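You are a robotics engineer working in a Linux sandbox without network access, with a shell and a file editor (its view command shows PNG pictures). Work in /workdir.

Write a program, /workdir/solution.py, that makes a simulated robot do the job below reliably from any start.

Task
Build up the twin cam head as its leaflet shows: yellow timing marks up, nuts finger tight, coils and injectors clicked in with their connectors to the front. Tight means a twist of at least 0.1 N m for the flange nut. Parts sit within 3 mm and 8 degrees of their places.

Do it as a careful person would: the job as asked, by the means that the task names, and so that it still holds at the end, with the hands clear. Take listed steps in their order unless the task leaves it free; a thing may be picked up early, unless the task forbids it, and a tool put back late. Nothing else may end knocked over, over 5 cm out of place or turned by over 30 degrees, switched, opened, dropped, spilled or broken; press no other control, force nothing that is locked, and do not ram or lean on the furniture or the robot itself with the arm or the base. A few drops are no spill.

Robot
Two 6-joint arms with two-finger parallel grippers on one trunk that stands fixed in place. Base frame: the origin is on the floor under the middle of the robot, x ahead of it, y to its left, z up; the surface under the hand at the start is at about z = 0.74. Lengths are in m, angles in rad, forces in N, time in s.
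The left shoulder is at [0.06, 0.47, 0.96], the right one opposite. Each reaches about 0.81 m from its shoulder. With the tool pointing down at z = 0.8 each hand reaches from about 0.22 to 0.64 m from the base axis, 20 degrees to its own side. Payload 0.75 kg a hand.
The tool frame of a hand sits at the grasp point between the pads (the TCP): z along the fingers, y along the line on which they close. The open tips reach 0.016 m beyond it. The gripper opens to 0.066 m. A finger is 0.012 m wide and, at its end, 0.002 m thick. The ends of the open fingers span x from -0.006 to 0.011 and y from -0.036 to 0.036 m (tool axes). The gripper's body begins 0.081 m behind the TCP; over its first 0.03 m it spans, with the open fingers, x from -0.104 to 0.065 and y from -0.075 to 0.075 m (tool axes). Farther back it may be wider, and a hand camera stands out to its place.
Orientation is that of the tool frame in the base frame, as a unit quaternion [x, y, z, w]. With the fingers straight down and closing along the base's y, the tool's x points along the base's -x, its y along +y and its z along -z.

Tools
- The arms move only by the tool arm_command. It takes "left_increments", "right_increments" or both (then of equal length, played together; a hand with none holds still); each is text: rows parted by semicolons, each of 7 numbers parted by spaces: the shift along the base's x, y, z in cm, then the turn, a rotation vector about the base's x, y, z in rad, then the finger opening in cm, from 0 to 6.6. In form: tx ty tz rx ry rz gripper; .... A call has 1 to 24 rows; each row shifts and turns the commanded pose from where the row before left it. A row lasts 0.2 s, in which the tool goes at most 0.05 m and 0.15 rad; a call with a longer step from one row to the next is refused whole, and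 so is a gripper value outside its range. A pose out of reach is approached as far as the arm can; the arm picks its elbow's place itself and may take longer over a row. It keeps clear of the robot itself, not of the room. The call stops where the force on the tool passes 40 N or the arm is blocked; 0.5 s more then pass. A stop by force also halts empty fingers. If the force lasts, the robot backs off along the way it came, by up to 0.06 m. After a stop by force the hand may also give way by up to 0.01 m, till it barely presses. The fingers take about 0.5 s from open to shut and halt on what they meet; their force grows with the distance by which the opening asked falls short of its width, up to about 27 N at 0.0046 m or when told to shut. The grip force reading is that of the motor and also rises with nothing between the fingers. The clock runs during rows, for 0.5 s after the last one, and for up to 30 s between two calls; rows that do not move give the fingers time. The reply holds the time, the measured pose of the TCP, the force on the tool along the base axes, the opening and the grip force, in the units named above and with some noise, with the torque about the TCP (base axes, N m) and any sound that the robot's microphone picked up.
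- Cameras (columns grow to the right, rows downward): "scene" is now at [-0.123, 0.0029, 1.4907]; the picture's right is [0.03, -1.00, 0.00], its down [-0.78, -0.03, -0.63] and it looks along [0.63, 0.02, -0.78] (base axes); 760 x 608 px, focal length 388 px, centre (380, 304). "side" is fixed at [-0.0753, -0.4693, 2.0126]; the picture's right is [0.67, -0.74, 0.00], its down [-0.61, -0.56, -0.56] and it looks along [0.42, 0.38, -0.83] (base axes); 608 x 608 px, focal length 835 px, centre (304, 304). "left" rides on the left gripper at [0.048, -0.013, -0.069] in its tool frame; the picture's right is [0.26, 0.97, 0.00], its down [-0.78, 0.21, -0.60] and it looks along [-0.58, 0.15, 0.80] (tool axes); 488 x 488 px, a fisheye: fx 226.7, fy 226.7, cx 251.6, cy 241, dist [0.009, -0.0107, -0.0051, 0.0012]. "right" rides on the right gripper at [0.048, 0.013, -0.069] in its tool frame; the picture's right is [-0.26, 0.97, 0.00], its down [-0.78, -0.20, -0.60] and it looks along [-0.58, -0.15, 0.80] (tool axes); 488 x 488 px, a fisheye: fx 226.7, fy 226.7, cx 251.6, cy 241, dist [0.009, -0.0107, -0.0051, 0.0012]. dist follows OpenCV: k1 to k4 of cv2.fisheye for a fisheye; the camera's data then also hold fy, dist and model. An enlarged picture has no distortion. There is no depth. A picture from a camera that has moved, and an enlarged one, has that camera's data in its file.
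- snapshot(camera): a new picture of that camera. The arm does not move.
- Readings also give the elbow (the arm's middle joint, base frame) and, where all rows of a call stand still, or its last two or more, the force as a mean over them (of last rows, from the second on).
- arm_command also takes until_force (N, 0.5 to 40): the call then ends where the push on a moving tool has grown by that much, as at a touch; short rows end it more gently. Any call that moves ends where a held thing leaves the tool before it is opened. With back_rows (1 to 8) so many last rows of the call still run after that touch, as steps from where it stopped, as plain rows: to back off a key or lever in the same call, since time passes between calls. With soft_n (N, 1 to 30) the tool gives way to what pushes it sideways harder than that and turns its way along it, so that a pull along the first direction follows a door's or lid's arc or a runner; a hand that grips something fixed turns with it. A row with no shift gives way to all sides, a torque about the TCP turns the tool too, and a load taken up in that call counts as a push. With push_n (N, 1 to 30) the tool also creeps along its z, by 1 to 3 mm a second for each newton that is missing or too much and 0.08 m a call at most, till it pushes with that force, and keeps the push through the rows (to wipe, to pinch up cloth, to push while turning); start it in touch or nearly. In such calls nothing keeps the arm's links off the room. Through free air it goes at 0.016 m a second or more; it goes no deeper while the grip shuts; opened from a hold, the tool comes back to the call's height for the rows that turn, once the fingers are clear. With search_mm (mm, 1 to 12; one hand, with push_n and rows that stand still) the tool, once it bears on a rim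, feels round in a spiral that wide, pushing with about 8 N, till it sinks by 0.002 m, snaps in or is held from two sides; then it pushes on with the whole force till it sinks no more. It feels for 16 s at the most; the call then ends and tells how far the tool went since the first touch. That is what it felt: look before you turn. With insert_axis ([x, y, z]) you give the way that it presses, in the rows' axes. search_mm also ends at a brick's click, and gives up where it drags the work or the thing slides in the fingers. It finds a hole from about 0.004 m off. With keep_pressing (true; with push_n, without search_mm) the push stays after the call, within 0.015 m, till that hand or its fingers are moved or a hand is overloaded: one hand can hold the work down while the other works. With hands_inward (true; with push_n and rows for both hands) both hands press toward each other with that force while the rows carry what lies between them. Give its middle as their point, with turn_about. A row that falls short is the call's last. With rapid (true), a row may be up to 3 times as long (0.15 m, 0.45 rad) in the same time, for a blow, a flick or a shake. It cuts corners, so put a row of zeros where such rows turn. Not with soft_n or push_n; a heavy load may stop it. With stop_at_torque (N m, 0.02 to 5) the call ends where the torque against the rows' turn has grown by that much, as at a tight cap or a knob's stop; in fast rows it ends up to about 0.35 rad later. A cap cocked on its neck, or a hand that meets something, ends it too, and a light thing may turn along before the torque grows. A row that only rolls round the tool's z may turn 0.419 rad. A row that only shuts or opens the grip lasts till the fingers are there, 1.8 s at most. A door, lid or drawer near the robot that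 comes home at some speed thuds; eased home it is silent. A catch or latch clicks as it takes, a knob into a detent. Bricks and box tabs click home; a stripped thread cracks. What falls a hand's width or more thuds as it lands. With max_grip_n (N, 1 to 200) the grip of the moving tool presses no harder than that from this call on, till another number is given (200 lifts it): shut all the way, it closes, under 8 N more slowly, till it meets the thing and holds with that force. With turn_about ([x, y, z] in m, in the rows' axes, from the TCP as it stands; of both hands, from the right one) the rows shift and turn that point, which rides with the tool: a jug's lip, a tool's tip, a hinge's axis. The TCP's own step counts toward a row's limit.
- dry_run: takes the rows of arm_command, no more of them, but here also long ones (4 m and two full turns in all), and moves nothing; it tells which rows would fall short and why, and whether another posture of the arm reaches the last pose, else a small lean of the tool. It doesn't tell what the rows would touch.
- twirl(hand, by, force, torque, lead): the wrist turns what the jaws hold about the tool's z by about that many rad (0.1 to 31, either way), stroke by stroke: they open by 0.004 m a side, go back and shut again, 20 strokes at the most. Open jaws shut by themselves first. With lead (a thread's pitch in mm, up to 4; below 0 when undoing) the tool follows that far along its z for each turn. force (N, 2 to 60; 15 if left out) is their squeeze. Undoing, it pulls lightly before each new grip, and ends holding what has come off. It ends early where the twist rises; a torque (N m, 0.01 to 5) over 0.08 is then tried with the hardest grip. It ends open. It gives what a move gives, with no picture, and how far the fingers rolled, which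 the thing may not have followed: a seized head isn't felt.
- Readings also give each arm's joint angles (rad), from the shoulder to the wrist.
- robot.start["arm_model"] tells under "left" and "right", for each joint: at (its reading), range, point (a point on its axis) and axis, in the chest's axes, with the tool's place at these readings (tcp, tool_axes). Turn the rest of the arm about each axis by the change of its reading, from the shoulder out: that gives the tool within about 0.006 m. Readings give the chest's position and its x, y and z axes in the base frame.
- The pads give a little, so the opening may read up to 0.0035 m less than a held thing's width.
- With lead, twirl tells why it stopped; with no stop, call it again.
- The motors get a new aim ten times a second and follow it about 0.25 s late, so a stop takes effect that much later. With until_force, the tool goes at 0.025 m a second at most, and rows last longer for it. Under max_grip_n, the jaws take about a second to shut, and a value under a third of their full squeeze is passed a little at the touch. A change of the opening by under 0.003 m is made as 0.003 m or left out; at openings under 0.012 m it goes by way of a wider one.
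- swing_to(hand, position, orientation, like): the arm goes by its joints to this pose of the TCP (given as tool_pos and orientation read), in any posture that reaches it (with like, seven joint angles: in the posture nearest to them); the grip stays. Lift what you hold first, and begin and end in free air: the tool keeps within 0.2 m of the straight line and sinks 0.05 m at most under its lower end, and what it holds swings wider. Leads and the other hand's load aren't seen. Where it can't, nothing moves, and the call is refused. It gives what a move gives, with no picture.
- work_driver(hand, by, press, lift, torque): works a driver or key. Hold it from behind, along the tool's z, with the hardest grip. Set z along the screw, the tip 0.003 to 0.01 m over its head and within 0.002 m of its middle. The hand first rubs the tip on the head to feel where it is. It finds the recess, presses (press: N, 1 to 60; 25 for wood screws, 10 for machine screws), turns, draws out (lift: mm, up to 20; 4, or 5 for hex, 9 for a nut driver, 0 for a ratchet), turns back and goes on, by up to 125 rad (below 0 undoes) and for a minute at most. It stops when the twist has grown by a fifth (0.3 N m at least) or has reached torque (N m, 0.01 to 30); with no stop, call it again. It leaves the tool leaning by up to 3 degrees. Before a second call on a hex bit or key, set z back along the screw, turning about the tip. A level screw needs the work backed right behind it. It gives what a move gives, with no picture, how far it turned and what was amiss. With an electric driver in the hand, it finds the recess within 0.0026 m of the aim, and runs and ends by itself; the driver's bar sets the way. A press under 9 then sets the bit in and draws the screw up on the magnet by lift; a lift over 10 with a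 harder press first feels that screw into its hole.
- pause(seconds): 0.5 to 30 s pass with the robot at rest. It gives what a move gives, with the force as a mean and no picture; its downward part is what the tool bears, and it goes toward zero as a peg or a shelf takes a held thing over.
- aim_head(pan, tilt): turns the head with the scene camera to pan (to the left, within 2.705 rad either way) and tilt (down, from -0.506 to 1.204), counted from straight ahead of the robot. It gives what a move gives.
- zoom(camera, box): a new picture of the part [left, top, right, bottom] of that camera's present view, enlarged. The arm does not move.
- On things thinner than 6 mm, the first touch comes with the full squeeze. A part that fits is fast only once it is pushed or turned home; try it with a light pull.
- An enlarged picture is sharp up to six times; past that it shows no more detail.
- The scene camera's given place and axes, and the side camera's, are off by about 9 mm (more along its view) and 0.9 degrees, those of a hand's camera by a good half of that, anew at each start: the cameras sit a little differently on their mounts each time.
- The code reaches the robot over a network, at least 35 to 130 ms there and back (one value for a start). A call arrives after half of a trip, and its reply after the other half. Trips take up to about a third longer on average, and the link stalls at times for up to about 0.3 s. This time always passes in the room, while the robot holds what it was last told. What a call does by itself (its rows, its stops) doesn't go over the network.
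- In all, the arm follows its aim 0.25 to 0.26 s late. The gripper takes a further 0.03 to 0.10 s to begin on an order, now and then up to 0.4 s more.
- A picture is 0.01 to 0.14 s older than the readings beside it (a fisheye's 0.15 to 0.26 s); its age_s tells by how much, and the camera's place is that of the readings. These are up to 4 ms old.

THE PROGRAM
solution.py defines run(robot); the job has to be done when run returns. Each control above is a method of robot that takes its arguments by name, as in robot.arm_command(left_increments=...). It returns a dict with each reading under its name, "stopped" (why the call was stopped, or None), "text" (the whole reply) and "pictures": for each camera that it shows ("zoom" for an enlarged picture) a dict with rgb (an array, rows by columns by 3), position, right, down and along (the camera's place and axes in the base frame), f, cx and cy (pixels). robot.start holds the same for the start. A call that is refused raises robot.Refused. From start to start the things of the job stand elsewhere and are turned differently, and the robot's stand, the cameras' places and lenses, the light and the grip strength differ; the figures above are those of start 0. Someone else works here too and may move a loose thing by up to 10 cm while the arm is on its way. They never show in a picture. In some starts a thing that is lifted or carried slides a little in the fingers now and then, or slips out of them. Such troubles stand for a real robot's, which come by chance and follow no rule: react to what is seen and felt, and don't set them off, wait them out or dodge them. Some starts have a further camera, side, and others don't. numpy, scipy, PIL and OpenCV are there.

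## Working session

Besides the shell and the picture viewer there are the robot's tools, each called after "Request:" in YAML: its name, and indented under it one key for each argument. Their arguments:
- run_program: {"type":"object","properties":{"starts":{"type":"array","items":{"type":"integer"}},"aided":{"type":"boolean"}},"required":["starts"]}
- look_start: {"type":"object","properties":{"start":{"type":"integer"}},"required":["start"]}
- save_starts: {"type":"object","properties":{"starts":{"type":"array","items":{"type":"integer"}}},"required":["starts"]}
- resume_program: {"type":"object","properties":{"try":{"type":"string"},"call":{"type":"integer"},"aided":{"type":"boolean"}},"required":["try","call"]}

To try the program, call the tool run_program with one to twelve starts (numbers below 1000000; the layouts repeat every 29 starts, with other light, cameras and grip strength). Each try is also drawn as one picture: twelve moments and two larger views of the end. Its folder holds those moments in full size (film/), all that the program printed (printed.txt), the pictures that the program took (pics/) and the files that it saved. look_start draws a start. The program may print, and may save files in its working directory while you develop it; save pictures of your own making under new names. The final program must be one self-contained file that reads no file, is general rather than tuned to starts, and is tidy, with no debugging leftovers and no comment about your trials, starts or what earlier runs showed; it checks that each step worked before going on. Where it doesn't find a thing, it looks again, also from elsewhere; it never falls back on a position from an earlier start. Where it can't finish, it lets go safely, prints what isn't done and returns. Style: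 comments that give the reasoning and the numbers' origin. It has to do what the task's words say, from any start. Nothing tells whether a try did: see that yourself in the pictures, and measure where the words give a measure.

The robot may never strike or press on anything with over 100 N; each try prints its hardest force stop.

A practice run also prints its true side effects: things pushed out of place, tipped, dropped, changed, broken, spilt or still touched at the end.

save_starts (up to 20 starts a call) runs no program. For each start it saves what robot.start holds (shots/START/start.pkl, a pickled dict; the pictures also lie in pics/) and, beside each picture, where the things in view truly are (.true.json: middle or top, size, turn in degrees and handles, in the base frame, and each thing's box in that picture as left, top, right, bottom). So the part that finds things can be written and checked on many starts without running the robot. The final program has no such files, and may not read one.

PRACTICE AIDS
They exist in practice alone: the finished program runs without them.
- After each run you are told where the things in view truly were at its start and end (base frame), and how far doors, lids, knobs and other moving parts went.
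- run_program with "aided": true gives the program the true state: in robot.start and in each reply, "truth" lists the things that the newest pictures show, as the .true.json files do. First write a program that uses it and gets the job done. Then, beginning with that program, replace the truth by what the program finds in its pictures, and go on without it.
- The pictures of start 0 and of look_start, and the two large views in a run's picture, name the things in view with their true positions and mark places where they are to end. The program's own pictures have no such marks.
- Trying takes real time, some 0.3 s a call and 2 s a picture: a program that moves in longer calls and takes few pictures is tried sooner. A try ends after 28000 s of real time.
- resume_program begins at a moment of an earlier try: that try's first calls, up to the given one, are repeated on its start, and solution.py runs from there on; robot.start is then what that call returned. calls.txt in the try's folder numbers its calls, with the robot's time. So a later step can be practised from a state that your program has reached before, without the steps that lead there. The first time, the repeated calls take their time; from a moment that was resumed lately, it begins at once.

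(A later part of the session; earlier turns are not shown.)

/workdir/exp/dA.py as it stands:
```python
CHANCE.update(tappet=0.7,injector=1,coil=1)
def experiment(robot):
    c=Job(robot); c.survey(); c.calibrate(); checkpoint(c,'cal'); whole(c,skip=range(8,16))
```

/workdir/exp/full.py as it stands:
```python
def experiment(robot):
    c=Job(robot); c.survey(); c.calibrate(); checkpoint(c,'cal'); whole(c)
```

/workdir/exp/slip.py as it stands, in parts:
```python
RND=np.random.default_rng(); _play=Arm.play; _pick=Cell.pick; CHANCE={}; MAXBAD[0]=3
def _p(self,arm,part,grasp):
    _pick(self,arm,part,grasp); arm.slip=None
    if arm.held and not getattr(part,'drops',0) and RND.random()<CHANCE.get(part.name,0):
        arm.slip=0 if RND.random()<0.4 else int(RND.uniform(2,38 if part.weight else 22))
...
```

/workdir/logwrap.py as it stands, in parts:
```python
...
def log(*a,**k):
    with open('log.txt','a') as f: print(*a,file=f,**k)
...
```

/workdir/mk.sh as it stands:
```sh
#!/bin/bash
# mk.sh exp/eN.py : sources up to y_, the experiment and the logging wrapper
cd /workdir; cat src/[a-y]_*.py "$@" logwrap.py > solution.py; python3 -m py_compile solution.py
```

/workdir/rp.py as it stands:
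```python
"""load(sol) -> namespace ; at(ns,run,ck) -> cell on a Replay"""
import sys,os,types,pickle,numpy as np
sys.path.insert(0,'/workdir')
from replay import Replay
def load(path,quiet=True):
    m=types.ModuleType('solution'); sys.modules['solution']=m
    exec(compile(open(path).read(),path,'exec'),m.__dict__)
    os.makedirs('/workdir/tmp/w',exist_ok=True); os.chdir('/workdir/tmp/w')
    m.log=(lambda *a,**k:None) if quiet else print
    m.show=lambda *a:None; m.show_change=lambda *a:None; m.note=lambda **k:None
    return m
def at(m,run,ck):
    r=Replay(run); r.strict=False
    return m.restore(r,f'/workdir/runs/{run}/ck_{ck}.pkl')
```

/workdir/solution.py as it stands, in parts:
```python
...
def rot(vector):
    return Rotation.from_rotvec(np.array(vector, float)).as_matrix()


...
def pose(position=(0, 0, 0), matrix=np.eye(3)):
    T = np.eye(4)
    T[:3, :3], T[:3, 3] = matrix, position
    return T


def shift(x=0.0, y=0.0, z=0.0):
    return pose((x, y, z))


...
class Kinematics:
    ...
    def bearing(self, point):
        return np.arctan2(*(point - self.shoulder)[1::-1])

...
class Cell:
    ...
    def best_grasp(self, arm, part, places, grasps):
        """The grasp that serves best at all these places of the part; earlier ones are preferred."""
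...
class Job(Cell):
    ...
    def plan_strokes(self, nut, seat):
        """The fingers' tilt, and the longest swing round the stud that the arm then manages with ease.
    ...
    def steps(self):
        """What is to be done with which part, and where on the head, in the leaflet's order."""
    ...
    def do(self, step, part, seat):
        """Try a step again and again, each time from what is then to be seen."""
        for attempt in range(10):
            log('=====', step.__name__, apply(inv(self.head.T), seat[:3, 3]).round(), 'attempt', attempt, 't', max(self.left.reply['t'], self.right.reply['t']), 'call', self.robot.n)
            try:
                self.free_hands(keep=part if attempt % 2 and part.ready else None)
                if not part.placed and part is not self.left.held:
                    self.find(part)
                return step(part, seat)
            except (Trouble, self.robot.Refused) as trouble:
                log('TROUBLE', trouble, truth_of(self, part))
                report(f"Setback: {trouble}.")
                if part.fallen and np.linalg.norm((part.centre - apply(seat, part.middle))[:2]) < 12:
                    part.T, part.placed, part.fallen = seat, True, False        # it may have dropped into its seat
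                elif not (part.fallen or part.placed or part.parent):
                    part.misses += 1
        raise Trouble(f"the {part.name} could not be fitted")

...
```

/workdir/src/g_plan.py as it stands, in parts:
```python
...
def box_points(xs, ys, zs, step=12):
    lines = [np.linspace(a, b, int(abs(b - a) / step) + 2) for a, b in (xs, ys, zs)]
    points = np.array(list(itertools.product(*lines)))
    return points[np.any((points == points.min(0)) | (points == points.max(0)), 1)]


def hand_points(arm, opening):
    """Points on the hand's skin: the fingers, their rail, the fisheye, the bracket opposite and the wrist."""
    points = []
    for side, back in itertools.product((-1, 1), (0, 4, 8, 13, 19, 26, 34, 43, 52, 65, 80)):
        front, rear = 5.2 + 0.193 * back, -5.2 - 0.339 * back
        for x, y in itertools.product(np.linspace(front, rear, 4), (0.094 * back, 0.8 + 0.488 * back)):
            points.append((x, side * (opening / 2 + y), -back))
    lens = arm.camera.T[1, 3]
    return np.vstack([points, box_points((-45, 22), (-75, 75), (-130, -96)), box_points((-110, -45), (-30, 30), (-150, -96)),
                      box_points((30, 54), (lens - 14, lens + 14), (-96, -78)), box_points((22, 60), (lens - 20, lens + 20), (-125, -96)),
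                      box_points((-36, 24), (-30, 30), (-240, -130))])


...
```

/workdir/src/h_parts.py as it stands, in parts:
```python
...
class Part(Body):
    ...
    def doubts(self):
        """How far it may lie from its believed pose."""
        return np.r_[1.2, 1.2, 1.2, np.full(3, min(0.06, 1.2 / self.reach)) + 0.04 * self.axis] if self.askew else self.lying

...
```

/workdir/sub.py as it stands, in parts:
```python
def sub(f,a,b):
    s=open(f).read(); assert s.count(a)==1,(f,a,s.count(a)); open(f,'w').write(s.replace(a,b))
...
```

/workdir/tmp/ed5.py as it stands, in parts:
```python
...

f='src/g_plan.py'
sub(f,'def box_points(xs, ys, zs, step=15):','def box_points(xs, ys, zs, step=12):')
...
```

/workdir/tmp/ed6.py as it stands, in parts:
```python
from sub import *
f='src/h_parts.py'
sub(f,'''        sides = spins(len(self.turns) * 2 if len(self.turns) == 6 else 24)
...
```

View /workdir/tmp/a.jpg

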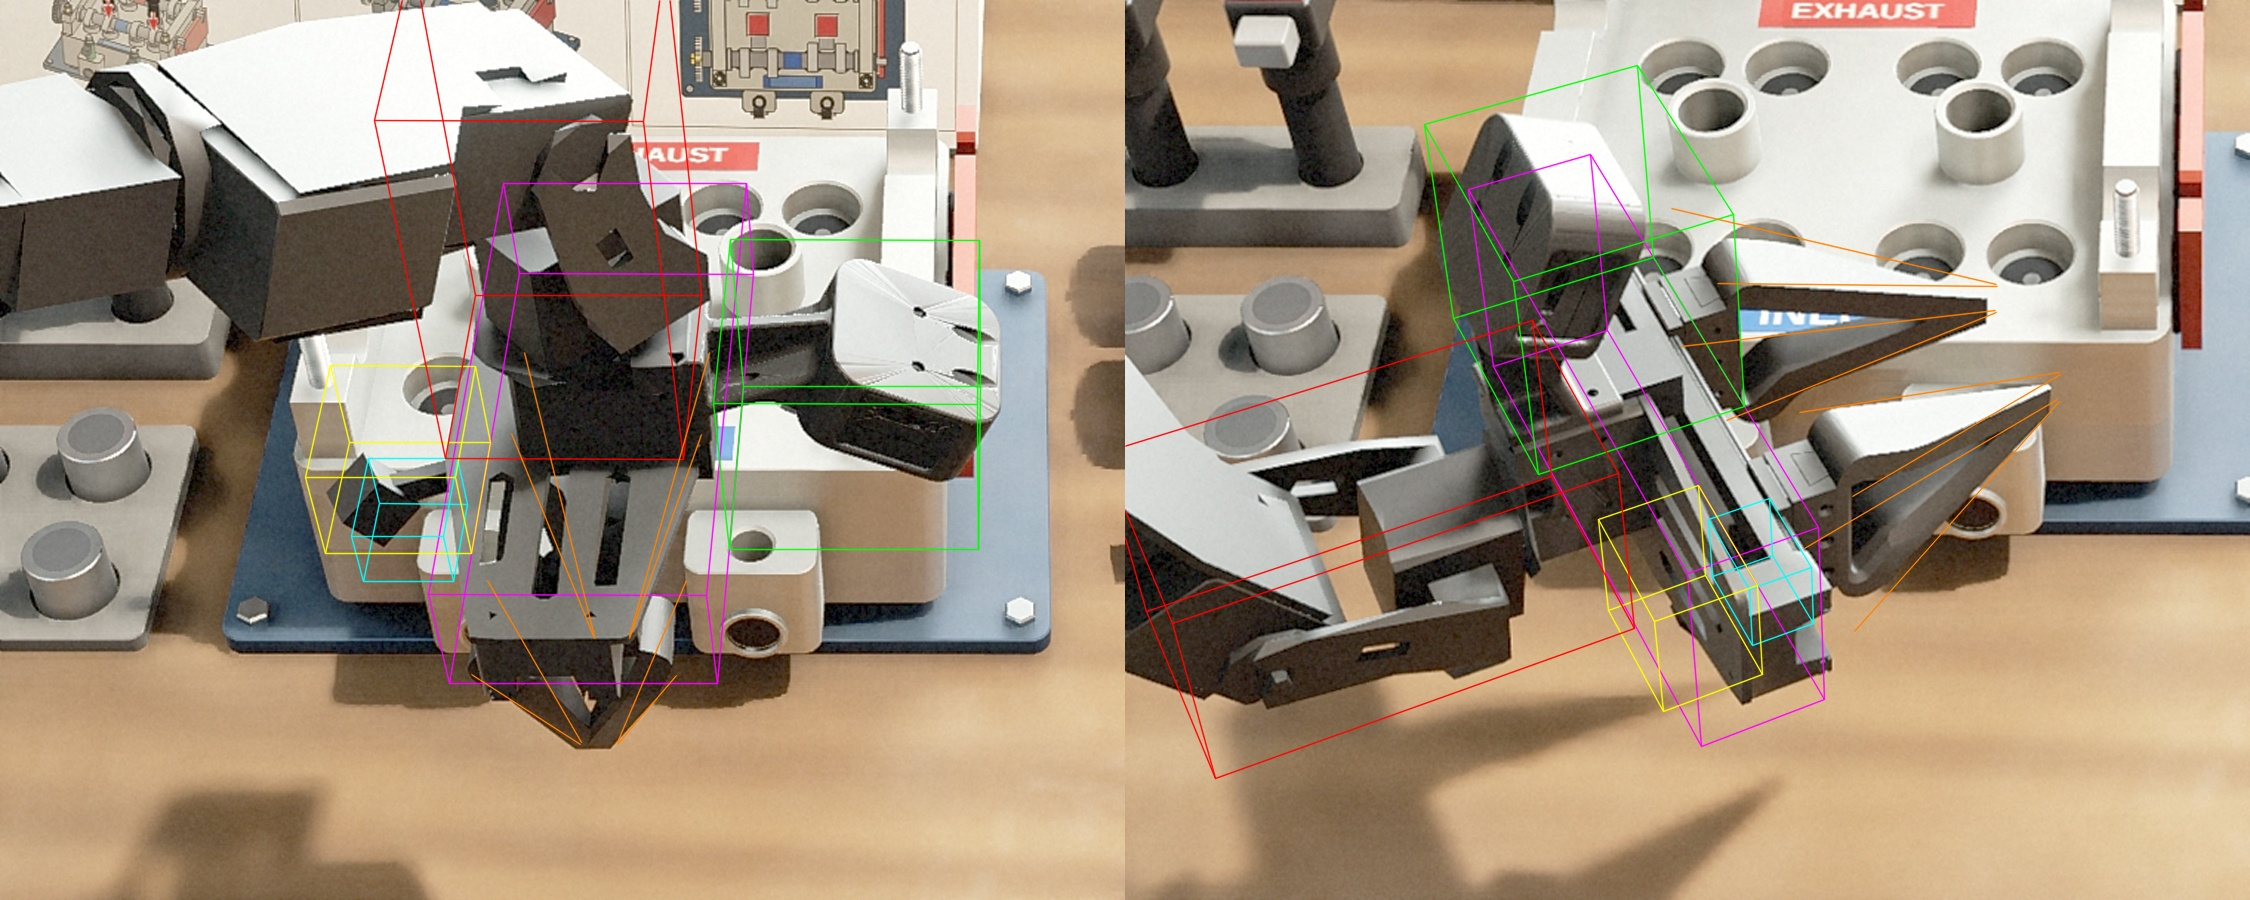

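```bash
cd /workdir && ls runs/058_start62/pics | grep png | sed -n 1,70p | tr '\n' ' '; sed -n 80,95p runs/058_start62/calls.txt | cut -c1-100
```

```text
080_zoom.png 081_zoom.png 082_zoom.png 083_zoom.png 087_left.png 088_zoom.png 092_left.png 093_zoom.png 094_scene.png 095_scene.png 099_left.png 100_zoom.png 113_scene.png 115_zoom.png 116_zoom.png 117_zoom.png 121_left.png 122_zoom.png 125_left.png 126_zoom.png 127_scene.png 128_scene.png 132_left.png 133_zoom.png 145_scene.png 147_zoom.png 148_zoom.png 149_zoom.png 153_left.png 154_zoom.png 157_left.png 158_zoom.png 159_scene.png 160_scene.png 164_left.png 165_zoom.png 177_scene.png 179_zoom.png 180_zoom.png 181_zoom.png 184_left.png 185_zoom.png 189_left.png 190_zoom.png 191_scene.png 192_scene.png 196_left.png 197_zoom.png 210_left.png 211_zoom.png 220_zoom.png 221_zoom.png 222_zoom.png 225_left.png 226_zoom.png 229_left.png 230_zoom.png 231_scene.png 232_scene.png 235_left.png 236_zoom.png 247_left.png 248_zoom.png 258_zoom.png 259_zoom.png 260_zoom.png 263_left.png 264_zoom.png 268_left.png 269_zoom.png 80 138.8 s arm_command
81 139.9 s pause
82 140.0 s snapshot
83 140.4 s zoom
84 142.7 s arm_command
85 144.2 s arm_command
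86 145.4 s arm_command
87 146.9 s arm_command
88 148.4 s arm_command
89 149.8 s arm_command
90 151.3 s arm_command
91 152.7 s arm_command
92 154.0 s arm_command
93 156.3 s arm_command
94 156.4 s snapshot
95 161.6 s arm_command
```

```bash
cd /workdir && python3 - <<'E'
import cv2,numpy as np
P='runs/058_start62/pics/'
a=cv2.imread(P+'113_scene.png')[60:330,90:400]; a=cv2.resize(a,None,fx=800/270,fy=800/270,interpolation=cv2.INTER_CUBIC)
b=cv2.resize(cv2.imread(P+'099_left.png'),(800,800),interpolation=cv2.INTER_CUBIC)
cv2.imwrite('tmp/a.jpg',np.hstack([a[:800],b]))
E
```

```text
(no output)
```

View /workdir/tmp/a.jpg

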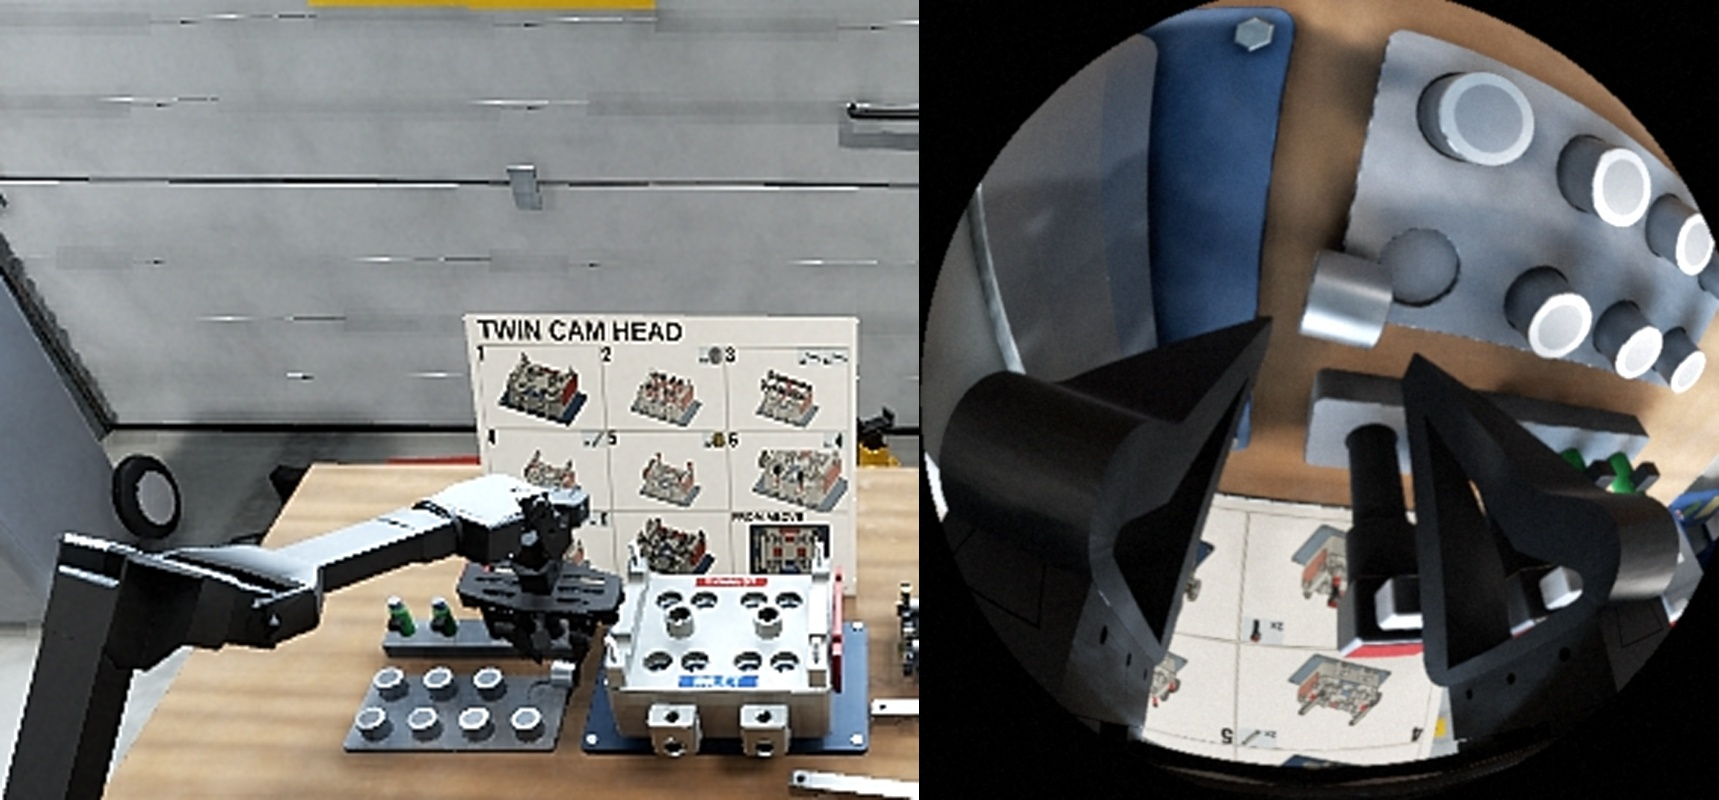

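```bash
cd /workdir && python3 - <<'E'
import pickle,numpy as np
np.set_printoptions(precision=2,suppress=True,linewidth=200)
L=pickle.load(open('runs/058_start62/log.pkl','rb'))
for d in L:
    if (81<=d['n']<=90 or 110<=d['n']<=119) and 'left_force' in d: print(d['n'],d['left_force'],d['left_ft_torque'],d['left_joint angles'],d['left_tool_pos'],d['left_gripper_width'])
print(L[0]['arm_model']['left']['range'] if 'arm_model' in L[0] else '')
print([d['text'][:600] for d in L if d['n']==87])
E
```

```text
81 [0.6, 0.7, 2.9] [0.01, 0.13, -0.04] [0.335, 0.857, 0.0, 1.082, -0.068, 1.121, 0.279] [0.5947, 0.2967, 0.8043] 0.038
82 [1.1, -0.2, 2.5] [-0.02, 0.12, -0.04] [0.335, 0.859, 0.0, 1.082, -0.068, 1.121, 0.279] [0.5947, 0.2967, 0.8043] 0.038
85 [-7.7, 2.9, 1.4] [-0.03, 0.07, -0.04] [0.351, 0.89, 0.0, 1.072, -0.115, 1.112, 0.316] [0.5948, 0.2962, 0.7897] 0.038
86 [4.3, 0.5, 8.1] [-0.88, 0.18, -0.36] [0.351, 0.887, 0.0, 1.098, -0.115, 1.075, 0.316] [0.5946, 0.2961, 0.7847] 0.038
87 [0.7, -1.3, 12.4] [-1.03, 0.15, -0.38] [0.349, 0.883, 0.0, 1.107, -0.113, 1.058, 0.314] [0.5954, 0.2957, 0.7847] 0.038
88 [2.9, -1.3, 9.7] [-0.79, 0.15, -0.27] [0.349, 0.885, 0.0, 1.103, -0.112, 1.063, 0.312] [0.5952, 0.2957, 0.7847] 0.038
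89 [6.6, -3.8, 8.3] [-0.51, 0.4, -0.04] [0.349, 0.88, 0.0, 1.114, -0.11, 1.049, 0.312] [0.5956, 0.2954, 0.7846] 0.038
90 [10.2, -5.9, 8.4] [-0.44, 0.58, 0.19] [0.349, 0.876, 0.0, 1.122, -0.11, 1.038, 0.318] [0.5956, 0.2954, 0.7846] 0.038
110 [-2.0, 0.4, 1.9] [-0.05, 0.03, -0.07] [0.347, 0.773, 0.0, 1.26, -0.112, 0.944, 0.314] [0.587, 0.298, 0.8034] 0.038
111 [-1.6, -0.3, 1.5] [-0.02, 0.04, -0.06] [0.347, 0.773, 0.0, 1.26, -0.112, 0.944, 0.314] [0.587, 0.298, 0.8034] 0.038
114 [-7.7, 3.8, 1.9] [-0.02, 0.05, -0.04] [0.365, 0.813, 0.0, 1.23, -0.164, 0.935, 0.368] [0.5922, 0.2953, 0.7914] 0.038
115 [5.0, -1.4, -0.8] [-0.06, 0.08, 0.0] [0.365, 0.813, 0.0, 1.26, -0.169, 0.904, 0.38] [0.5882, 0.2963, 0.7834] 0.038
116 [0.5, -1.7, 9.8] [-0.78, 0.03, -0.34] [0.363, 0.808, 0.0, 1.276, -0.168, 0.867, 0.37] [0.5909, 0.2954, 0.7824] 0.038
117 [-16.4, 4.8, 9.1] [-0.94, -0.65, -0.61] [0.363, 0.815, 0.0, 1.258, -0.164, 0.892, 0.356] [0.5908, 0.2956, 0.7827] 0.038
118 [1.9, -2.8, 8.9] [-0.58, 0.11, -0.38] [0.363, 0.81, 0.0, 1.272, -0.164, 0.867, 0.356] [0.5916, 0.2952, 0.7827] 0.038
119 [-19.9, 6.3, 14.2] [-1.43, -0.92, -0.96] [0.363, 0.817, 0.0, 1.257, -0.162, 0.89, 0.347] [0.5915, 0.2954, 0.7828] 0.038
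[[-3.05433, 3.05433], [-1.81514, 1.22173], [0.0, 0.0], [0.03491, 3.10669], [-3.05433, 3.05433], [-1.8326, 2.19911], [-3.05433, 3.05433]]
['t: 145.4\nleft_tool_pos: [0.5954, 0.2957, 0.7847]\nleft_orientation: [0.042, 0.997, 0.032, 0.061]\nleft_force: [0.7, -1.3, 12.4]\nleft_mean force: [1.47, -0.82, 12.27]\nleft_ft_torque: [-1.03, 0.15, -0.38]\nleft_gripper_width: 0.038\nleft_grip_force: 0.1\nleft_joint angles: [0.349, 0.883, 0.0, 1.107, -0.113, 1.058, 0.314]\nleft_elbow: [0.3131, 0.3779, 1.105]\nright_tool_pos: [0.2739, -0.5641, 0.9937]\nright_orientation: [0.009, 0.999, 0.03, 0.033]\nright_force: [-0.3, 0.9, -4.0]\nright_mean force: [0.58, 1.36, -3.29]\nright_ft_torque: [-0.02, -0.11, -0.06]\nright_gripper_width: 0.0361\nright_grip_force: 0.1\nr']
```

```bash
cd /workdir && cp solution.py tmp/sol_a.py && python3 - <<'E'
import sys; sys.path.insert(0,'/workdir')
from sub import *
sub('src/g_plan.py',"box_points((-45, 22), (-75, 75), (-130, -96)), box_points((-110, -45), (-30, 30), (-150, -96)),","box_points((-40, 22), (-75, 75), (-130, -88)), box_points((-112, -40), (-30, 30), (-150, -98)),")
sub('src/h_parts.py',"np.full(3, min(0.06, 1.2 / self.reach)) + 0.04 * self.axis]","np.full(3, min(0.03, 1.2 / self.reach)) + 0.04 * self.axis]")
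E
./mk.sh exp/base.py exp/full.py; cat > tmp/g2.py <<'E'
import sys; sys.path.insert(0,'/workdir')
from rp import *
m=load(sys.argv[1]); c=at(m,'059_start60','cal'); out=[]
for step,part,seat in c.steps():
    if part.name=='nut':
        foot=seat[:3,3]-7.5*m.Z; s=m.pose(foot,m.rot(c.left.kinematics.bearing(foot)*m.Z)); t,sw=c.plan_strokes(part,s); out.append('nut %d/%d'%(t,sw/m.DEG)); part.T=s
    else:
        places={'tappet':[part.T,m.shift(z=2)@seat],'camshaft':[seat],'bridge':[seat]}.get(part.name) or [part.T,m.shift(z=part.depth)@seat,seat]
        g,q=c.best_grasp(c.left,part,places,part.fit); out.append('%s %d %.2f'%(part.name[:3],[k for k,x in enumerate(part.fit) if x is g][0],q)); part.T=seat
print('|'.join(out))
E
python3 tmp/g2.py /workdir/tmp/sol_a.py & python3 tmp/g2.py /workdir/solution.py; wait
```

```text
tap 6 0.74|tap 6 0.73|tap 4 0.85|tap 2 0.16|tap 3 0.86|tap 3 0.87|tap 0 0.91|tap 0 0.85|cam 0 0.90|cam 0 0.90|bri 13 0.66|bri 0 0.96|nut 56/45|nut 32/105|nut 42/105|nut 20/105|inj 0 0.93|inj 6 0.42|coi 2 0.43|coi 0 0.95
tap 6 0.70|tap 6 0.73|tap 4 0.85|tap 2 0.16|tap 3 0.86|tap 3 0.87|tap 0 0.91|tap 0 0.85|cam 0 0.90|cam 0 0.90|bri 13 0.66|bri 0 0.96|nut 56/45|nut 32/105|nut 42/105|nut 20/105|inj 0 0.93|inj 6 0.42|coi 2 0.43|coi 0 0.95
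```

```bash
cd /workdir && sed -i 's/def _p(self,arm,part,grasp):/def _p(self,arm,part,grasp,opening):/; s/_pick(self,arm,part,grasp); arm.slip/_pick(self,arm,part,grasp,opening); arm.slip/' exp/slip.py && sed -i 's/tappet=0.7/tappet=0.5/' exp/dA.py && ./mk.sh exp/base.py exp/slip.py exp/dA.py && sed -i 's/for attempt in range(10):/for attempt in range(6):/' solution.py && rm -rf runs/058*/pics runs/059*/pics
```

```text
(no output)
```

Request:
run_program:
  starts: [58,59,60,61,62,63]
  aided: true

```text
start 58: the program ran to its end; ended at 3838 s after 1984 calls; force stops 0; side effects: twin tappet7 on the floor; picture: runs/060_start58/film.png
truly, at the start (base frame, m): bucket tappet middle [0.525, 0.325, 0.755], turned -90.0 degrees; bucket tappet middle [0.525, 0.377, 0.755], turned -90.0 degrees; bucket tappet middle [0.525, 0.429, 0.755], turned -90.0 degrees; bucket tappet middle [0.525, 0.481, 0.755], turned -90.0 degrees; bucket tappet middle [0.581, 0.325, 0.755], turned -90.0 degrees; bucket tappet middle [0.581, 0.377, 0.755], turned -90.0 degrees; bucket tappet middle [0.581, 0.429, 0.755], turned -90.0 degrees; bucket tappet middle [0.581, 0.481, 0.755], turned -90.0 degrees; blue banded camshaft middle [0.619, -0.18, 0.773], turned -90.0 degrees; red banded camshaft middle [0.683, -0.18, 0.773], turned -90.0 degrees; bearing bridge middle [0.46, -0.064, 0.749], turned -8.0 degrees; bearing bridge middle [0.545, -0.1, 0.749], turned 2.0 degrees; flange nut middle [0.435, -0.249, 0.746], turned -79.0 degrees; flange nut middle [0.452, -0.297, 0.746], turned -50.0 degrees; flange nut middle [0.5, -0.233, 0.746], turned -56.0 degrees; flange nut middle [0.385, -0.308, 0.746], turned -127.0 degrees
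truly, at the end (base frame, m): bucket tappet middle [0.55, 0.063, 0.823], turned -159.0 degrees; bucket tappet middle [0.55, 0.099, 0.823], turned -177.0 degrees; bucket tappet middle [0.64, 0.187, 0.823], turned -64.0 degrees; bucket tappet middle [0.55, 0.151, 0.823], turned -127.0 degrees; bucket tappet middle [0.64, 0.063, 0.823], turned -101.0 degrees; bucket tappet middle [0.64, 0.099, 0.823], turned -104.0 degrees; bucket tappet middle [0.64, 0.151, 0.823], turned 154.0 degrees; bucket tappet middle [1.281, 1.51, 0.012], turned 8.0 degrees; blue banded camshaft middle [0.619, -0.18, 0.773], turned -90.0 degrees; red banded camshaft middle [0.683, -0.18, 0.773], turned -90.0 degrees; bearing bridge middle [0.46, -0.064, 0.749], turned -8.0 degrees; bearing bridge middle [0.545, -0.1, 0.749], turned 2.0 degrees; flange nut middle [0.435, -0.249, 0.746], turned -79.0 degrees; flange nut middle [0.452, -0.297, 0.746], turned -50.0 degrees; flange nut middle [0.5, -0.233, 0.746], turned -56.0 degrees; flange nut middle [0.385, -0.308, 0.746], turned -127.0 degrees
FAILED 7 the tappet could not be fitted
FAILED 16 the injector could not be fitted
FAILED 17 the injector could not be fitted
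NOT DONE [7, 16, 17]

start 59: the program ran to its end; ended at 6311 s after 3361 calls; force stops 0; side effects: none; picture: runs/060_start59/film.png
truly, at the start (base frame, m): bucket tappet middle [0.525, 0.325, 0.755], turned -90.0 degrees; bucket tappet middle [0.525, 0.377, 0.755], turned -90.0 degrees; bucket tappet middle [0.525, 0.429, 0.755], turned -90.0 degrees; bucket tappet middle [0.525, 0.481, 0.755], turned -90.0 degrees; bucket tappet middle [0.581, 0.325, 0.755], turned -90.0 degrees; bucket tappet middle [0.581, 0.377, 0.755], turned -90.0 degrees; bucket tappet middle [0.581, 0.429, 0.755], turned -90.0 degrees; bucket tappet middle [0.581, 0.481, 0.755], turned -90.0 degrees; blue banded camshaft middle [0.619, -0.18, 0.773], turned -90.0 degrees; red banded camshaft middle [0.683, -0.18, 0.773], turned -90.0 degrees; bearing bridge middle [0.557, -0.137, 0.749], turned 0.0 degrees; bearing bridge middle [0.431, -0.155, 0.749], turned -35.0 degrees; flange nut middle [0.543, -0.243, 0.746], turned -82.0 degrees; flange nut middle [0.621, -0.342, 0.746], turned -93.0 degrees; flange nut middle [0.541, -0.296, 0.746], turned -98.0 degrees; flange nut middle [0.37, -0.285, 0.746], turned -67.0 degrees
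truly, at the end (base frame, m): bucket tappet middle [0.55, 0.063, 0.823], turned -178.0 degrees; bucket tappet middle [0.55, 0.099, 0.823], turned 24.0 degrees; bucket tappet middle [0.386, 0.319, 0.752], turned -129.0 degrees; bucket tappet middle [0.55, 0.187, 0.823], turned -164.0 degrees; bucket tappet middle [0.64, 0.063, 0.823], turned -90.0 degrees; bucket tappet middle [0.64, 0.099, 0.823], turned -134.0 degrees; bucket tappet middle [0.64, 0.151, 0.823], turned -152.0 degrees; bucket tappet middle [0.64, 0.187, 0.823], turned -124.0 degrees; blue banded camshaft middle [0.619, -0.18, 0.773], turned -90.0 degrees; red banded camshaft middle [0.683, -0.18, 0.773], turned -90.0 degrees; bearing bridge middle [0.557, -0.137, 0.749], turned 0.0 degrees; bearing bridge middle [0.431, -0.155, 0.749], turned -35.0 degrees; flange nut middle [0.543, -0.243, 0.746], turned -82.0 degrees; flange nut middle [0.621, -0.342, 0.746], turned -93.0 degrees; flange nut middle [0.541, -0.296, 0.746], turned -98.0 degrees; flange nut middle [0.37, -0.285, 0.746], turned -67.0 degrees
FAILED 17 the injector could not be fitted
FAILED 18 the coil could not be fitted
FAILED 19 the coil could not be fitted
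NOT DONE [17, 18, 19]

start 60: the program ran to its end; ended at 3003 s after 1766 calls; force stops 0; side effects: none; picture: runs/060_start60/film.png
truly, at the start (base frame, m): bucket tappet middle [0.525, 0.325, 0.755], turned -90.0 degrees; bucket tappet middle [0.525, 0.377, 0.755], turned -90.0 degrees; bucket tappet middle [0.525, 0.429, 0.755], turned -90.0 degrees; bucket tappet middle [0.525, 0.481, 0.755], turned -90.0 degrees; bucket tappet middle [0.581, 0.325, 0.755], turned -90.0 degrees; bucket tappet middle [0.581, 0.377, 0.755], turned -90.0 degrees; bucket tappet middle [0.581, 0.429, 0.755], turned -90.0 degrees; bucket tappet middle [0.581, 0.481, 0.755], turned -90.0 degrees; blue banded camshaft middle [0.619, -0.18, 0.773], turned -90.0 degrees; red banded camshaft middle [0.683, -0.18, 0.773], turned -90.0 degrees; bearing bridge middle [0.434, -0.126, 0.749], turned 26.0 degrees; bearing bridge middle [0.553, -0.13, 0.749], turned 7.0 degrees; flange nut middle [0.509, -0.202, 0.746], turned -104.0 degrees; flange nut middle [0.456, -0.238, 0.746], turned -116.0 degrees; flange nut middle [0.411, -0.247, 0.746], turned -116.0 degrees; flange nut middle [0.391, -0.3, 0.746], turned -60.0 degrees
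truly, at the end (base frame, m): bucket tappet middle [0.55, 0.063, 0.823], turned 29.0 degrees; bucket tappet middle [0.55, 0.099, 0.823], turned 92.0 degrees; bucket tappet middle [0.55, 0.151, 0.823], turned -121.0 degrees; bucket tappet middle [0.55, 0.187, 0.823], turned -28.0 degrees; bucket tappet middle [0.64, 0.063, 0.823], turned -91.0 degrees; bucket tappet middle [0.64, 0.099, 0.823], turned -105.0 degrees; bucket tappet middle [0.64, 0.151, 0.823], turned 29.0 degrees; bucket tappet middle [0.64, 0.187, 0.823], turned 126.0 degrees; blue banded camshaft middle [0.619, -0.18, 0.773], turned -90.0 degrees; red banded camshaft middle [0.683, -0.18, 0.773], turned -90.0 degrees; bearing bridge middle [0.434, -0.126, 0.749], turned 26.0 degrees; bearing bridge middle [0.553, -0.13, 0.749], turned 7.0 degrees; flange nut middle [0.509, -0.202, 0.746], turned -104.0 degrees; flange nut middle [0.456, -0.238, 0.746], turned -116.0 degrees; flange nut middle [0.411, -0.247, 0.746], turned -116.0 degrees; flange nut middle [0.391, -0.3, 0.746], turned -60.0 degrees
FAILED 17 the injector could not be fitted
NOT DONE [17]

start 61: the program ran to its end; ended at 3728 s after 1816 calls; force stops 0; side effects: none; picture: runs/060_start61/film.png
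truly, at the start (base frame, m): bucket tappet middle [0.525, 0.325, 0.755], turned -90.0 degrees; bucket tappet middle [0.525, 0.377, 0.755], turned -90.0 degrees; bucket tappet middle [0.525, 0.429, 0.755], turned -90.0 degrees; bucket tappet middle [0.525, 0.481, 0.755], turned -90.0 degrees; bucket tappet middle [0.581, 0.325, 0.755], turned -90.0 degrees; bucket tappet middle [0.581, 0.377, 0.755], turned -90.0 degrees; bucket tappet middle [0.581, 0.429, 0.755], turned -90.0 degrees; bucket tappet middle [0.581, 0.481, 0.755], turned -90.0 degrees; blue banded camshaft middle [0.619, -0.18, 0.773], turned -90.0 degrees; red banded camshaft middle [0.683, -0.18, 0.773], turned -90.0 degrees; bearing bridge middle [0.425, -0.143, 0.749], turned 4.0 degrees; bearing bridge middle [0.485, -0.119, 0.749], turned 3.0 degrees; flange nut middle [0.562, -0.176, 0.746], turned -108.0 degrees; flange nut middle [0.56, -0.287, 0.746], turned -100.0 degrees; flange nut middle [0.471, -0.276, 0.746], turned -98.0 degrees; flange nut middle [0.495, -0.321, 0.746], turned -88.0 degrees
truly, at the end (base frame, m): bucket tappet middle [0.55, 0.063, 0.823], turned -164.0 degrees; bucket tappet middle [0.55, 0.099, 0.823], turned -89.0 degrees; bucket tappet middle [0.55, 0.151, 0.823], turned -176.0 degrees; bucket tappet middle [0.55, 0.187, 0.823], turned -180.0 degrees; bucket tappet middle [0.589, 0.28, 0.757], turned 111.0 degrees; bucket tappet middle [0.64, 0.099, 0.823], turned -59.0 degrees; bucket tappet middle [0.64, 0.151, 0.823], turned -147.0 degrees; bucket tappet middle [0.64, 0.187, 0.823], turned -105.0 degrees; blue banded camshaft middle [0.619, -0.18, 0.773], turned -90.0 degrees; red banded camshaft middle [0.683, -0.18, 0.773], turned -90.0 degrees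; bearing bridge middle [0.425, -0.143, 0.749], turned 4.0 degrees; bearing bridge middle [0.485, -0.119, 0.749], turned 3.0 degrees; flange nut middle [0.562, -0.176, 0.746], turned -108.0 degrees; flange nut middle [0.56, -0.287, 0.746], turned -100.0 degrees; flange nut middle [0.471, -0.276, 0.746], turned -98.0 degrees; flange nut middle [0.495, -0.321, 0.746], turned -88.0 degrees
FAILED 0 the tappet could not be fitted
FAILED 17 the injector could not be fitted
FAILED 18 the coil could not be fitted
NOT DONE [0, 17, 18]

start 62: the program ran to its end; ended at 4058 s after 2165 calls; force stops 0; side effects: none; picture: runs/060_start62/film.png
truly, at the start (base frame, m): bucket tappet middle [0.525, 0.325, 0.755], turned -90.0 degrees; bucket tappet middle [0.525, 0.377, 0.755], turned -90.0 degrees; bucket tappet middle [0.525, 0.429, 0.755], turned -90.0 degrees; bucket tappet middle [0.525, 0.481, 0.755], turned -90.0 degrees; bucket tappet middle [0.581, 0.325, 0.755], turned -90.0 degrees; bucket tappet middle [0.581, 0.377, 0.755], turned -90.0 degrees; bucket tappet middle [0.581, 0.429, 0.755], turned -90.0 degrees; bucket tappet middle [0.581, 0.481, 0.755], turned -90.0 degrees; blue banded camshaft middle [0.619, -0.18, 0.773], turned -90.0 degrees; red banded camshaft middle [0.683, -0.18, 0.773], turned -90.0 degrees; bearing bridge middle [0.447, -0.023, 0.749], turned -8.0 degrees; bearing bridge middle [0.55, -0.105, 0.749], turned 0.0 degrees; flange nut middle [0.454, -0.212, 0.746], turned -63.0 degrees; flange nut middle [0.563, -0.345, 0.746], turned -70.0 degrees; flange nut middle [0.47, -0.273, 0.746], turned -112.0 degrees; flange nut middle [0.561, -0.29, 0.746], turned -56.0 degrees
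truly, at the end (base frame, m): bucket tappet middle [0.55, 0.063, 0.823], turned -41.0 degrees; bucket tappet middle [0.55, 0.099, 0.823], turned -164.0 degrees; bucket tappet middle [0.55, 0.151, 0.823], turned -120.0 degrees; bucket tappet middle [0.55, 0.187, 0.823], turned -7.0 degrees; bucket tappet middle [0.64, 0.063, 0.823], turned -90.0 degrees; bucket tappet middle [0.64, 0.099, 0.823], turned 22.0 degrees; bucket tappet middle [0.64, 0.151, 0.823], turned -150.0 degrees; bucket tappet middle [0.64, 0.187, 0.823], turned 173.0 degrees; blue banded camshaft middle [0.619, -0.18, 0.773], turned -90.0 degrees; red banded camshaft middle [0.683, -0.18, 0.773], turned -90.0 degrees; bearing bridge middle [0.447, -0.023, 0.749], turned -8.0 degrees; bearing bridge middle [0.55, -0.105, 0.749], turned 0.0 degrees; flange nut middle [0.454, -0.212, 0.746], turned -63.0 degrees; flange nut middle [0.563, -0.345, 0.746], turned -70.0 degrees; flange nut middle [0.47, -0.273, 0.746], turned -112.0 degrees; flange nut middle [0.561, -0.29, 0.746], turned -56.0 degrees
FAILED 17 the injector could not be fitted
NOT DONE [17]

start 63: the program ran to its end; ended at 2841 s after 1551 calls; force stops 0; side effects: none; picture: runs/060_start63/film.png
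truly, at the start (base frame, m): bucket tappet middle [0.525, 0.325, 0.755], turned -90.0 degrees; bucket tappet middle [0.525, 0.377, 0.755], turned -90.0 degrees; bucket tappet middle [0.525, 0.429, 0.755], turned -90.0 degrees; bucket tappet middle [0.525, 0.481, 0.755], turned -90.0 degrees; bucket tappet middle [0.581, 0.325, 0.755], turned -90.0 degrees; bucket tappet middle [0.581, 0.377, 0.755], turned -90.0 degrees; bucket tappet middle [0.581, 0.429, 0.755], turned -90.0 degrees; bucket tappet middle [0.581, 0.481, 0.755], turned -90.0 degrees; blue banded camshaft middle [0.619, -0.18, 0.773], turned -90.0 degrees; red banded camshaft middle [0.683, -0.18, 0.773], turned -90.0 degrees; bearing bridge middle [0.45, -0.068, 0.749], turned 0.0 degrees; bearing bridge middle [0.516, -0.11, 0.749], turned -16.0 degrees; flange nut middle [0.553, -0.219, 0.746], turned -112.0 degrees; flange nut middle [0.507, -0.339, 0.746], turned -104.0 degrees; flange nut middle [0.41, -0.129, 0.746], turned -71.0 degrees; flange nut middle [0.501, -0.219, 0.746], turned -52.0 degrees
truly, at the end (base frame, m): bucket tappet middle [0.55, 0.063, 0.823], turned -89.0 degrees; bucket tappet middle [0.55, 0.099, 0.823], turned 30.0 degrees; bucket tappet middle [0.55, 0.151, 0.823], turned -119.0 degrees; bucket tappet middle [0.55, 0.187, 0.823], turned -176.0 degrees; bucket tappet middle [0.64, 0.063, 0.823], turned 156.0 degrees; bucket tappet middle [0.64, 0.099, 0.823], turned -149.0 degrees; bucket tappet middle [0.64, 0.151, 0.823], turned -159.0 degrees; bucket tappet middle [0.64, 0.187, 0.823], turned -134.0 degrees; blue banded camshaft middle [0.619, -0.18, 0.773], turned -90.0 degrees; red banded camshaft middle [0.683, -0.18, 0.773], turned -90.0 degrees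; bearing bridge middle [0.45, -0.068, 0.749], turned 0.0 degrees; bearing bridge middle [0.516, -0.11, 0.749], turned -16.0 degrees; flange nut middle [0.553, -0.219, 0.746], turned -112.0 degrees; flange nut middle [0.507, -0.339, 0.746], turned -104.0 degrees; flange nut middle [0.41, -0.129, 0.746], turned -71.0 degrees; flange nut middle [0.501, -0.219, 0.746], turned -52.0 degrees
ALL DONE []
```

```bash
cd /workdir; df -h . | tail -1; python3 ep.py 060_start{58,59,60,61,62,63}
```

```text
/dev/vda        252G   58G   25G  71% /
58 L32 tappet from 588,317,869 F.84(621,397,755|164) put90 F.73(387,336,754|91) put0
58 L167 tappet from 646,159,836 SEAT F.80(646,156,832|51) NG F.81(646,156,832|51) put90 F.81(383,335,754|91) put10 F.81(390,339,752|0)
58 L291 tappet from 586,488,874 F.50(529,436,756|0)
58 L347 tappet from 557,70,838 SEAT F.79(557,67,831|134) put90 F.79(392,340,754|90) put0
58 L459 tappet from 555,104,886 SEAT F.85(549,123,836|0) F.53(529,488,755|0)
58 L734 injector from 658,491,835 F.67(666,450,775|0) NH F.57(667,447,774|0) NH F.61(666,449,774|0) NH F.60(667,449,774|0) NH F.56(664,442,774|0) NH **FAILED**
58 L871 coil from 662,396,876 F.79(653,393,797|0)
58 L923 coil from 624,320,897 F.85(654,333,797|0)
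59 L108 tappet from 631,198,834 SEAT F.75(634,198,832|48) NG F.75(634,198,832|48) NH F.72(633,198,832|48) put20 F.80(392,341,752|0)
59 L221 tappet from 543,72,842 SEAT F.65(576,64,842|119) put90 F.76(390,342,754|91) put0
59 L331 tappet from 513,386,768 F.77(523,381,760|70) put20 F.80(389,337,752|0)
59 L395 tappet from 539,162,844
59 L441 injector from 599,438,877 F.68(567,546,748|90) put90 F.71(636,449,774|0) put0 F.70(636,496,776|0) F.74(636,496,775|0)
59 L582 injector from 485,211,932 F.63(378,258,748|91) put90 WAY put90 WAY put90 WAY put90 WAY **FAILED**
59 L664 coil from 549,159,998 F.75(572,429,760|87) put88 F.67(351,277,754|87) NG F.74(347,270,745|87) put88 F.74(353,285,754|87) NG F.67(353,285,754|87) put88 F.72(348,276,745|87) put88 F.73(346,277,745|87) put88 F.74(347,278,745|87) put88 F.67(355,283,754|87) put88 F.65(352,280,754|87) put88 F.76(350,281,745|87) put88 F.68(353,281,754|87) put88 F.77(352,280,745|87) NH F.69(356,287,754|87) put88 F.66(352,281,754|87) put88 F.71(356,286,754|87) put88 F.66(353,281,754|87) put88 F.76(355,278,745|87) put88 F.69(354,284,754|87) put88 F.71(349,273,745|87) put88 F.76(349,280,745|87) put88 F.71(350,272,745|87) NH F.71(350,271,746|87) put88 F.73(351,274,745|87) put88 F.68(352,284,754|87) put88 F.72(343,272,745|87) put0 F.76(653,395,796|0) put0 F.76(646,389,796|0) put0 F.76(649,390,797|0) put0 F.72(646,389,796|0) put0 F.75(648,389,797|0) NH **FAILED**
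59 L1435 coil from 507,294,905 F.79(649,389,797|0) put0 F.71(648,328,796|0) NG F.71(647,328,797|0) put0 F.77(650,329,797|0) put0 F.70(647,329,796|0) put0 F.74(650,329,796|0) put0 F.71(647,329,796|0) put0 F.75(650,330,796|0) put0 F.70(647,329,797|0) put0 F.73(650,329,796|0) put0 F.72(647,329,796|0) NH F.72(647,329,796|0) put0 NI put0 NI put0 NI **FAILED**
60 L88 tappet from 589,434,766 F.72(600,440,759|70) NW F.72(600,440,759|70) NG F.68(598,440,759|74) NG F.69(598,440,759|74) put10 F.81(392,337,752|0) slip F.79(388,336,752|0)
60 L234 tappet from 591,487,770 F.70(627,446,757|107) put90 F.73(396,336,755|91) put0
60 L317 tappet from 561,68,835 SEAT F.65(565,69,831|121) put90 F.70(391,339,754|92) put0
60 L439 tappet from 536,383,767 F.81(526,380,759|75) NG F.82(526,380,759|74) put0
60 L543 tappet from 558,215,889 F.78(559,266,760|0)
60 L590 injector from 502,246,902 F.53(662,442,775|0) put0 F.68(660,494,775|0) F.76(660,494,775|0) NI put0 F.78(657,491,774|0) F.74(657,491,774|0)
60 L866 coil from 669,391,877 F.81(660,393,796|0)
60 L961 coil from 502,287,991 F.77(493,285,793|0)
61 L32 tappet from 594,229,870 F.73(583,283,756|156) NH F.66(582,282,756|156) NH F.62(582,282,756|156) NH F.64(582,282,755|156) NH F.66(582,282,756|156) NH **FAILED**
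61 L241 tappet from 540,152,836 SEAT F.85(545,155,831|55)
61 L320 injector from 649,487,832 STOP F.67(641,488,776|0)
61 L372 injector from 486,281,902 F.73(445,275,748|90) NW F.71(447,366,748|90) put90 F.69(389,340,749|91) put90 F.70(391,338,748|90) put0 F.69(643,438,775|0) NG F.70(644,438,775|0) NG F.66(644,438,775|0) NG F.70(644,438,775|0) NG **FAILED**
61 L566 coil from 489,270,999 F.75(455,314,754|87) put0 F.79(657,391,796|0) NG F.80(657,391,796|0) put0 F.78(651,381,796|0) put0 F.79(653,381,796|0) put0 F.78(650,381,796|0) NG F.77(650,381,796|0) put0 F.80(654,382,796|0) NG F.78(654,382,796|0) put0 F.76(650,381,796|0) put0 F.78(651,380,796|0) put0 F.79(653,382,796|0) put0 F.78(650,380,796|0) put0 F.79(654,395,797|0) put0 F.77(651,381,796|0) put0 F.78(650,381,796|0) put0 F.78(650,381,796|0) NH F.78(650,381,796|0) put0 F.80(653,382,796|0) put0 F.77(651,381,796|0) put0 F.80(653,381,796|0) put0 F.76(651,381,796|0) put0 F.78(653,395,797|0) REACH **FAILED**
62 L61 tappet from 639,104,857 SEAT F.78(626,144,838|91) put10 F.83(391,344,752|0)
62 L172 tappet from 641,191,834 SEAT F.83(642,195,831|47) NH F.78(642,195,831|47) NH F.78(642,195,831|47) put10 F.85(393,340,752|0)
62 L276 tappet from 551,68,835 SEAT F.76(550,67,831|22)
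62 L384 tappet from 548,212,903 F.88(545,265,760|0)
62 L426 injector from 659,489,836 F.72(651,490,776|0) slip F.69(651,444,774|0)
62 L503 injector from 424,531,824 F.78(309,525,748|90) put90 F.70(392,341,749|90) put90 F.70(394,343,749|90) put90 F.71(394,345,748|90) NW F.70(448,416,748|89) put90 F.69(389,340,748|90) put90 F.69(393,345,749|90) put90 F.70(393,344,749|90) put90 F.71(390,346,749|90) put90 F.70(394,343,749|90) put90 F.71(393,342,749|90) put90 F.71(393,343,749|90) put90 F.70(395,343,748|90) NH F.71(394,343,748|90) put90 F.72(393,344,749|90) put90 F.71(394,344,748|90) put90 F.72(393,344,749|90) put90 F.71(392,344,749|90) put90 F.71(393,345,749|90) put90 F.69(395,343,749|90) put90 F.71(393,344,749|90) put90 F.71(392,344,748|90) NH F.70(392,344,749|90) put90 F.73(394,345,748|90) put90 F.72(393,343,748|90) put90 F.71(394,345,749|90) put90 F.71(394,344,748|90) put90 F.70(395,344,748|90) put90 F.71(392,344,749|90) put90 F.71(392,345,748|90) put90 F.70(394,344,749|90) NH F.71(394,344,749|90) put90 F.70(395,344,748|90) put90 F.71(394,343,748|90) put90 F.72(393,345,749|90) put90 F.68(394,344,748|90) put90 F.69(393,344,749|90) put90 F.70(394,342,748|90) put90 F.70(395,343,748|90) put90 F.71(394,344,749|90) NH **FAILED**
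62 L1427 coil from 490,286,912 F.68(482,287,793|0)
62 L1494 coil from 658,330,878 F.82(650,331,797|0)
63 L33 tappet from 590,334,768 F.82(588,329,759|79) put20 F.83(391,333,752|0)
63 L98 tappet from 630,183,873 F.87(630,195,836|0)
63 L137 tappet from 647,160,872 SEAT F.85(648,158,832|59) put10 F.81(389,341,752|0)
63 L271 tappet from 532,385,769 F.81(533,393,759|78)
63 L334 tappet from 545,359,903 F.84(553,407,759|0)
63 L374 injector from 504,294,875 NS NS F.63(659,448,775|0)
63 L500 injector from 499,227,899 F.77(431,392,748|90) put90 F.71(390,340,748|91) put0 F.68(662,443,775|0) NG F.66(662,443,775|0) put0 F.65(662,455,775|0)
63 L656 coil from 505,294,910 F.83(520,345,757|90) put0 F.80(672,400,797|0) put0 F.84(658,334,796|0)
63 L783 coil from 760,443,776 F.74(735,395,752|87) put88 F.81(391,342,753|87) put0 F.83(662,342,797|0)
```

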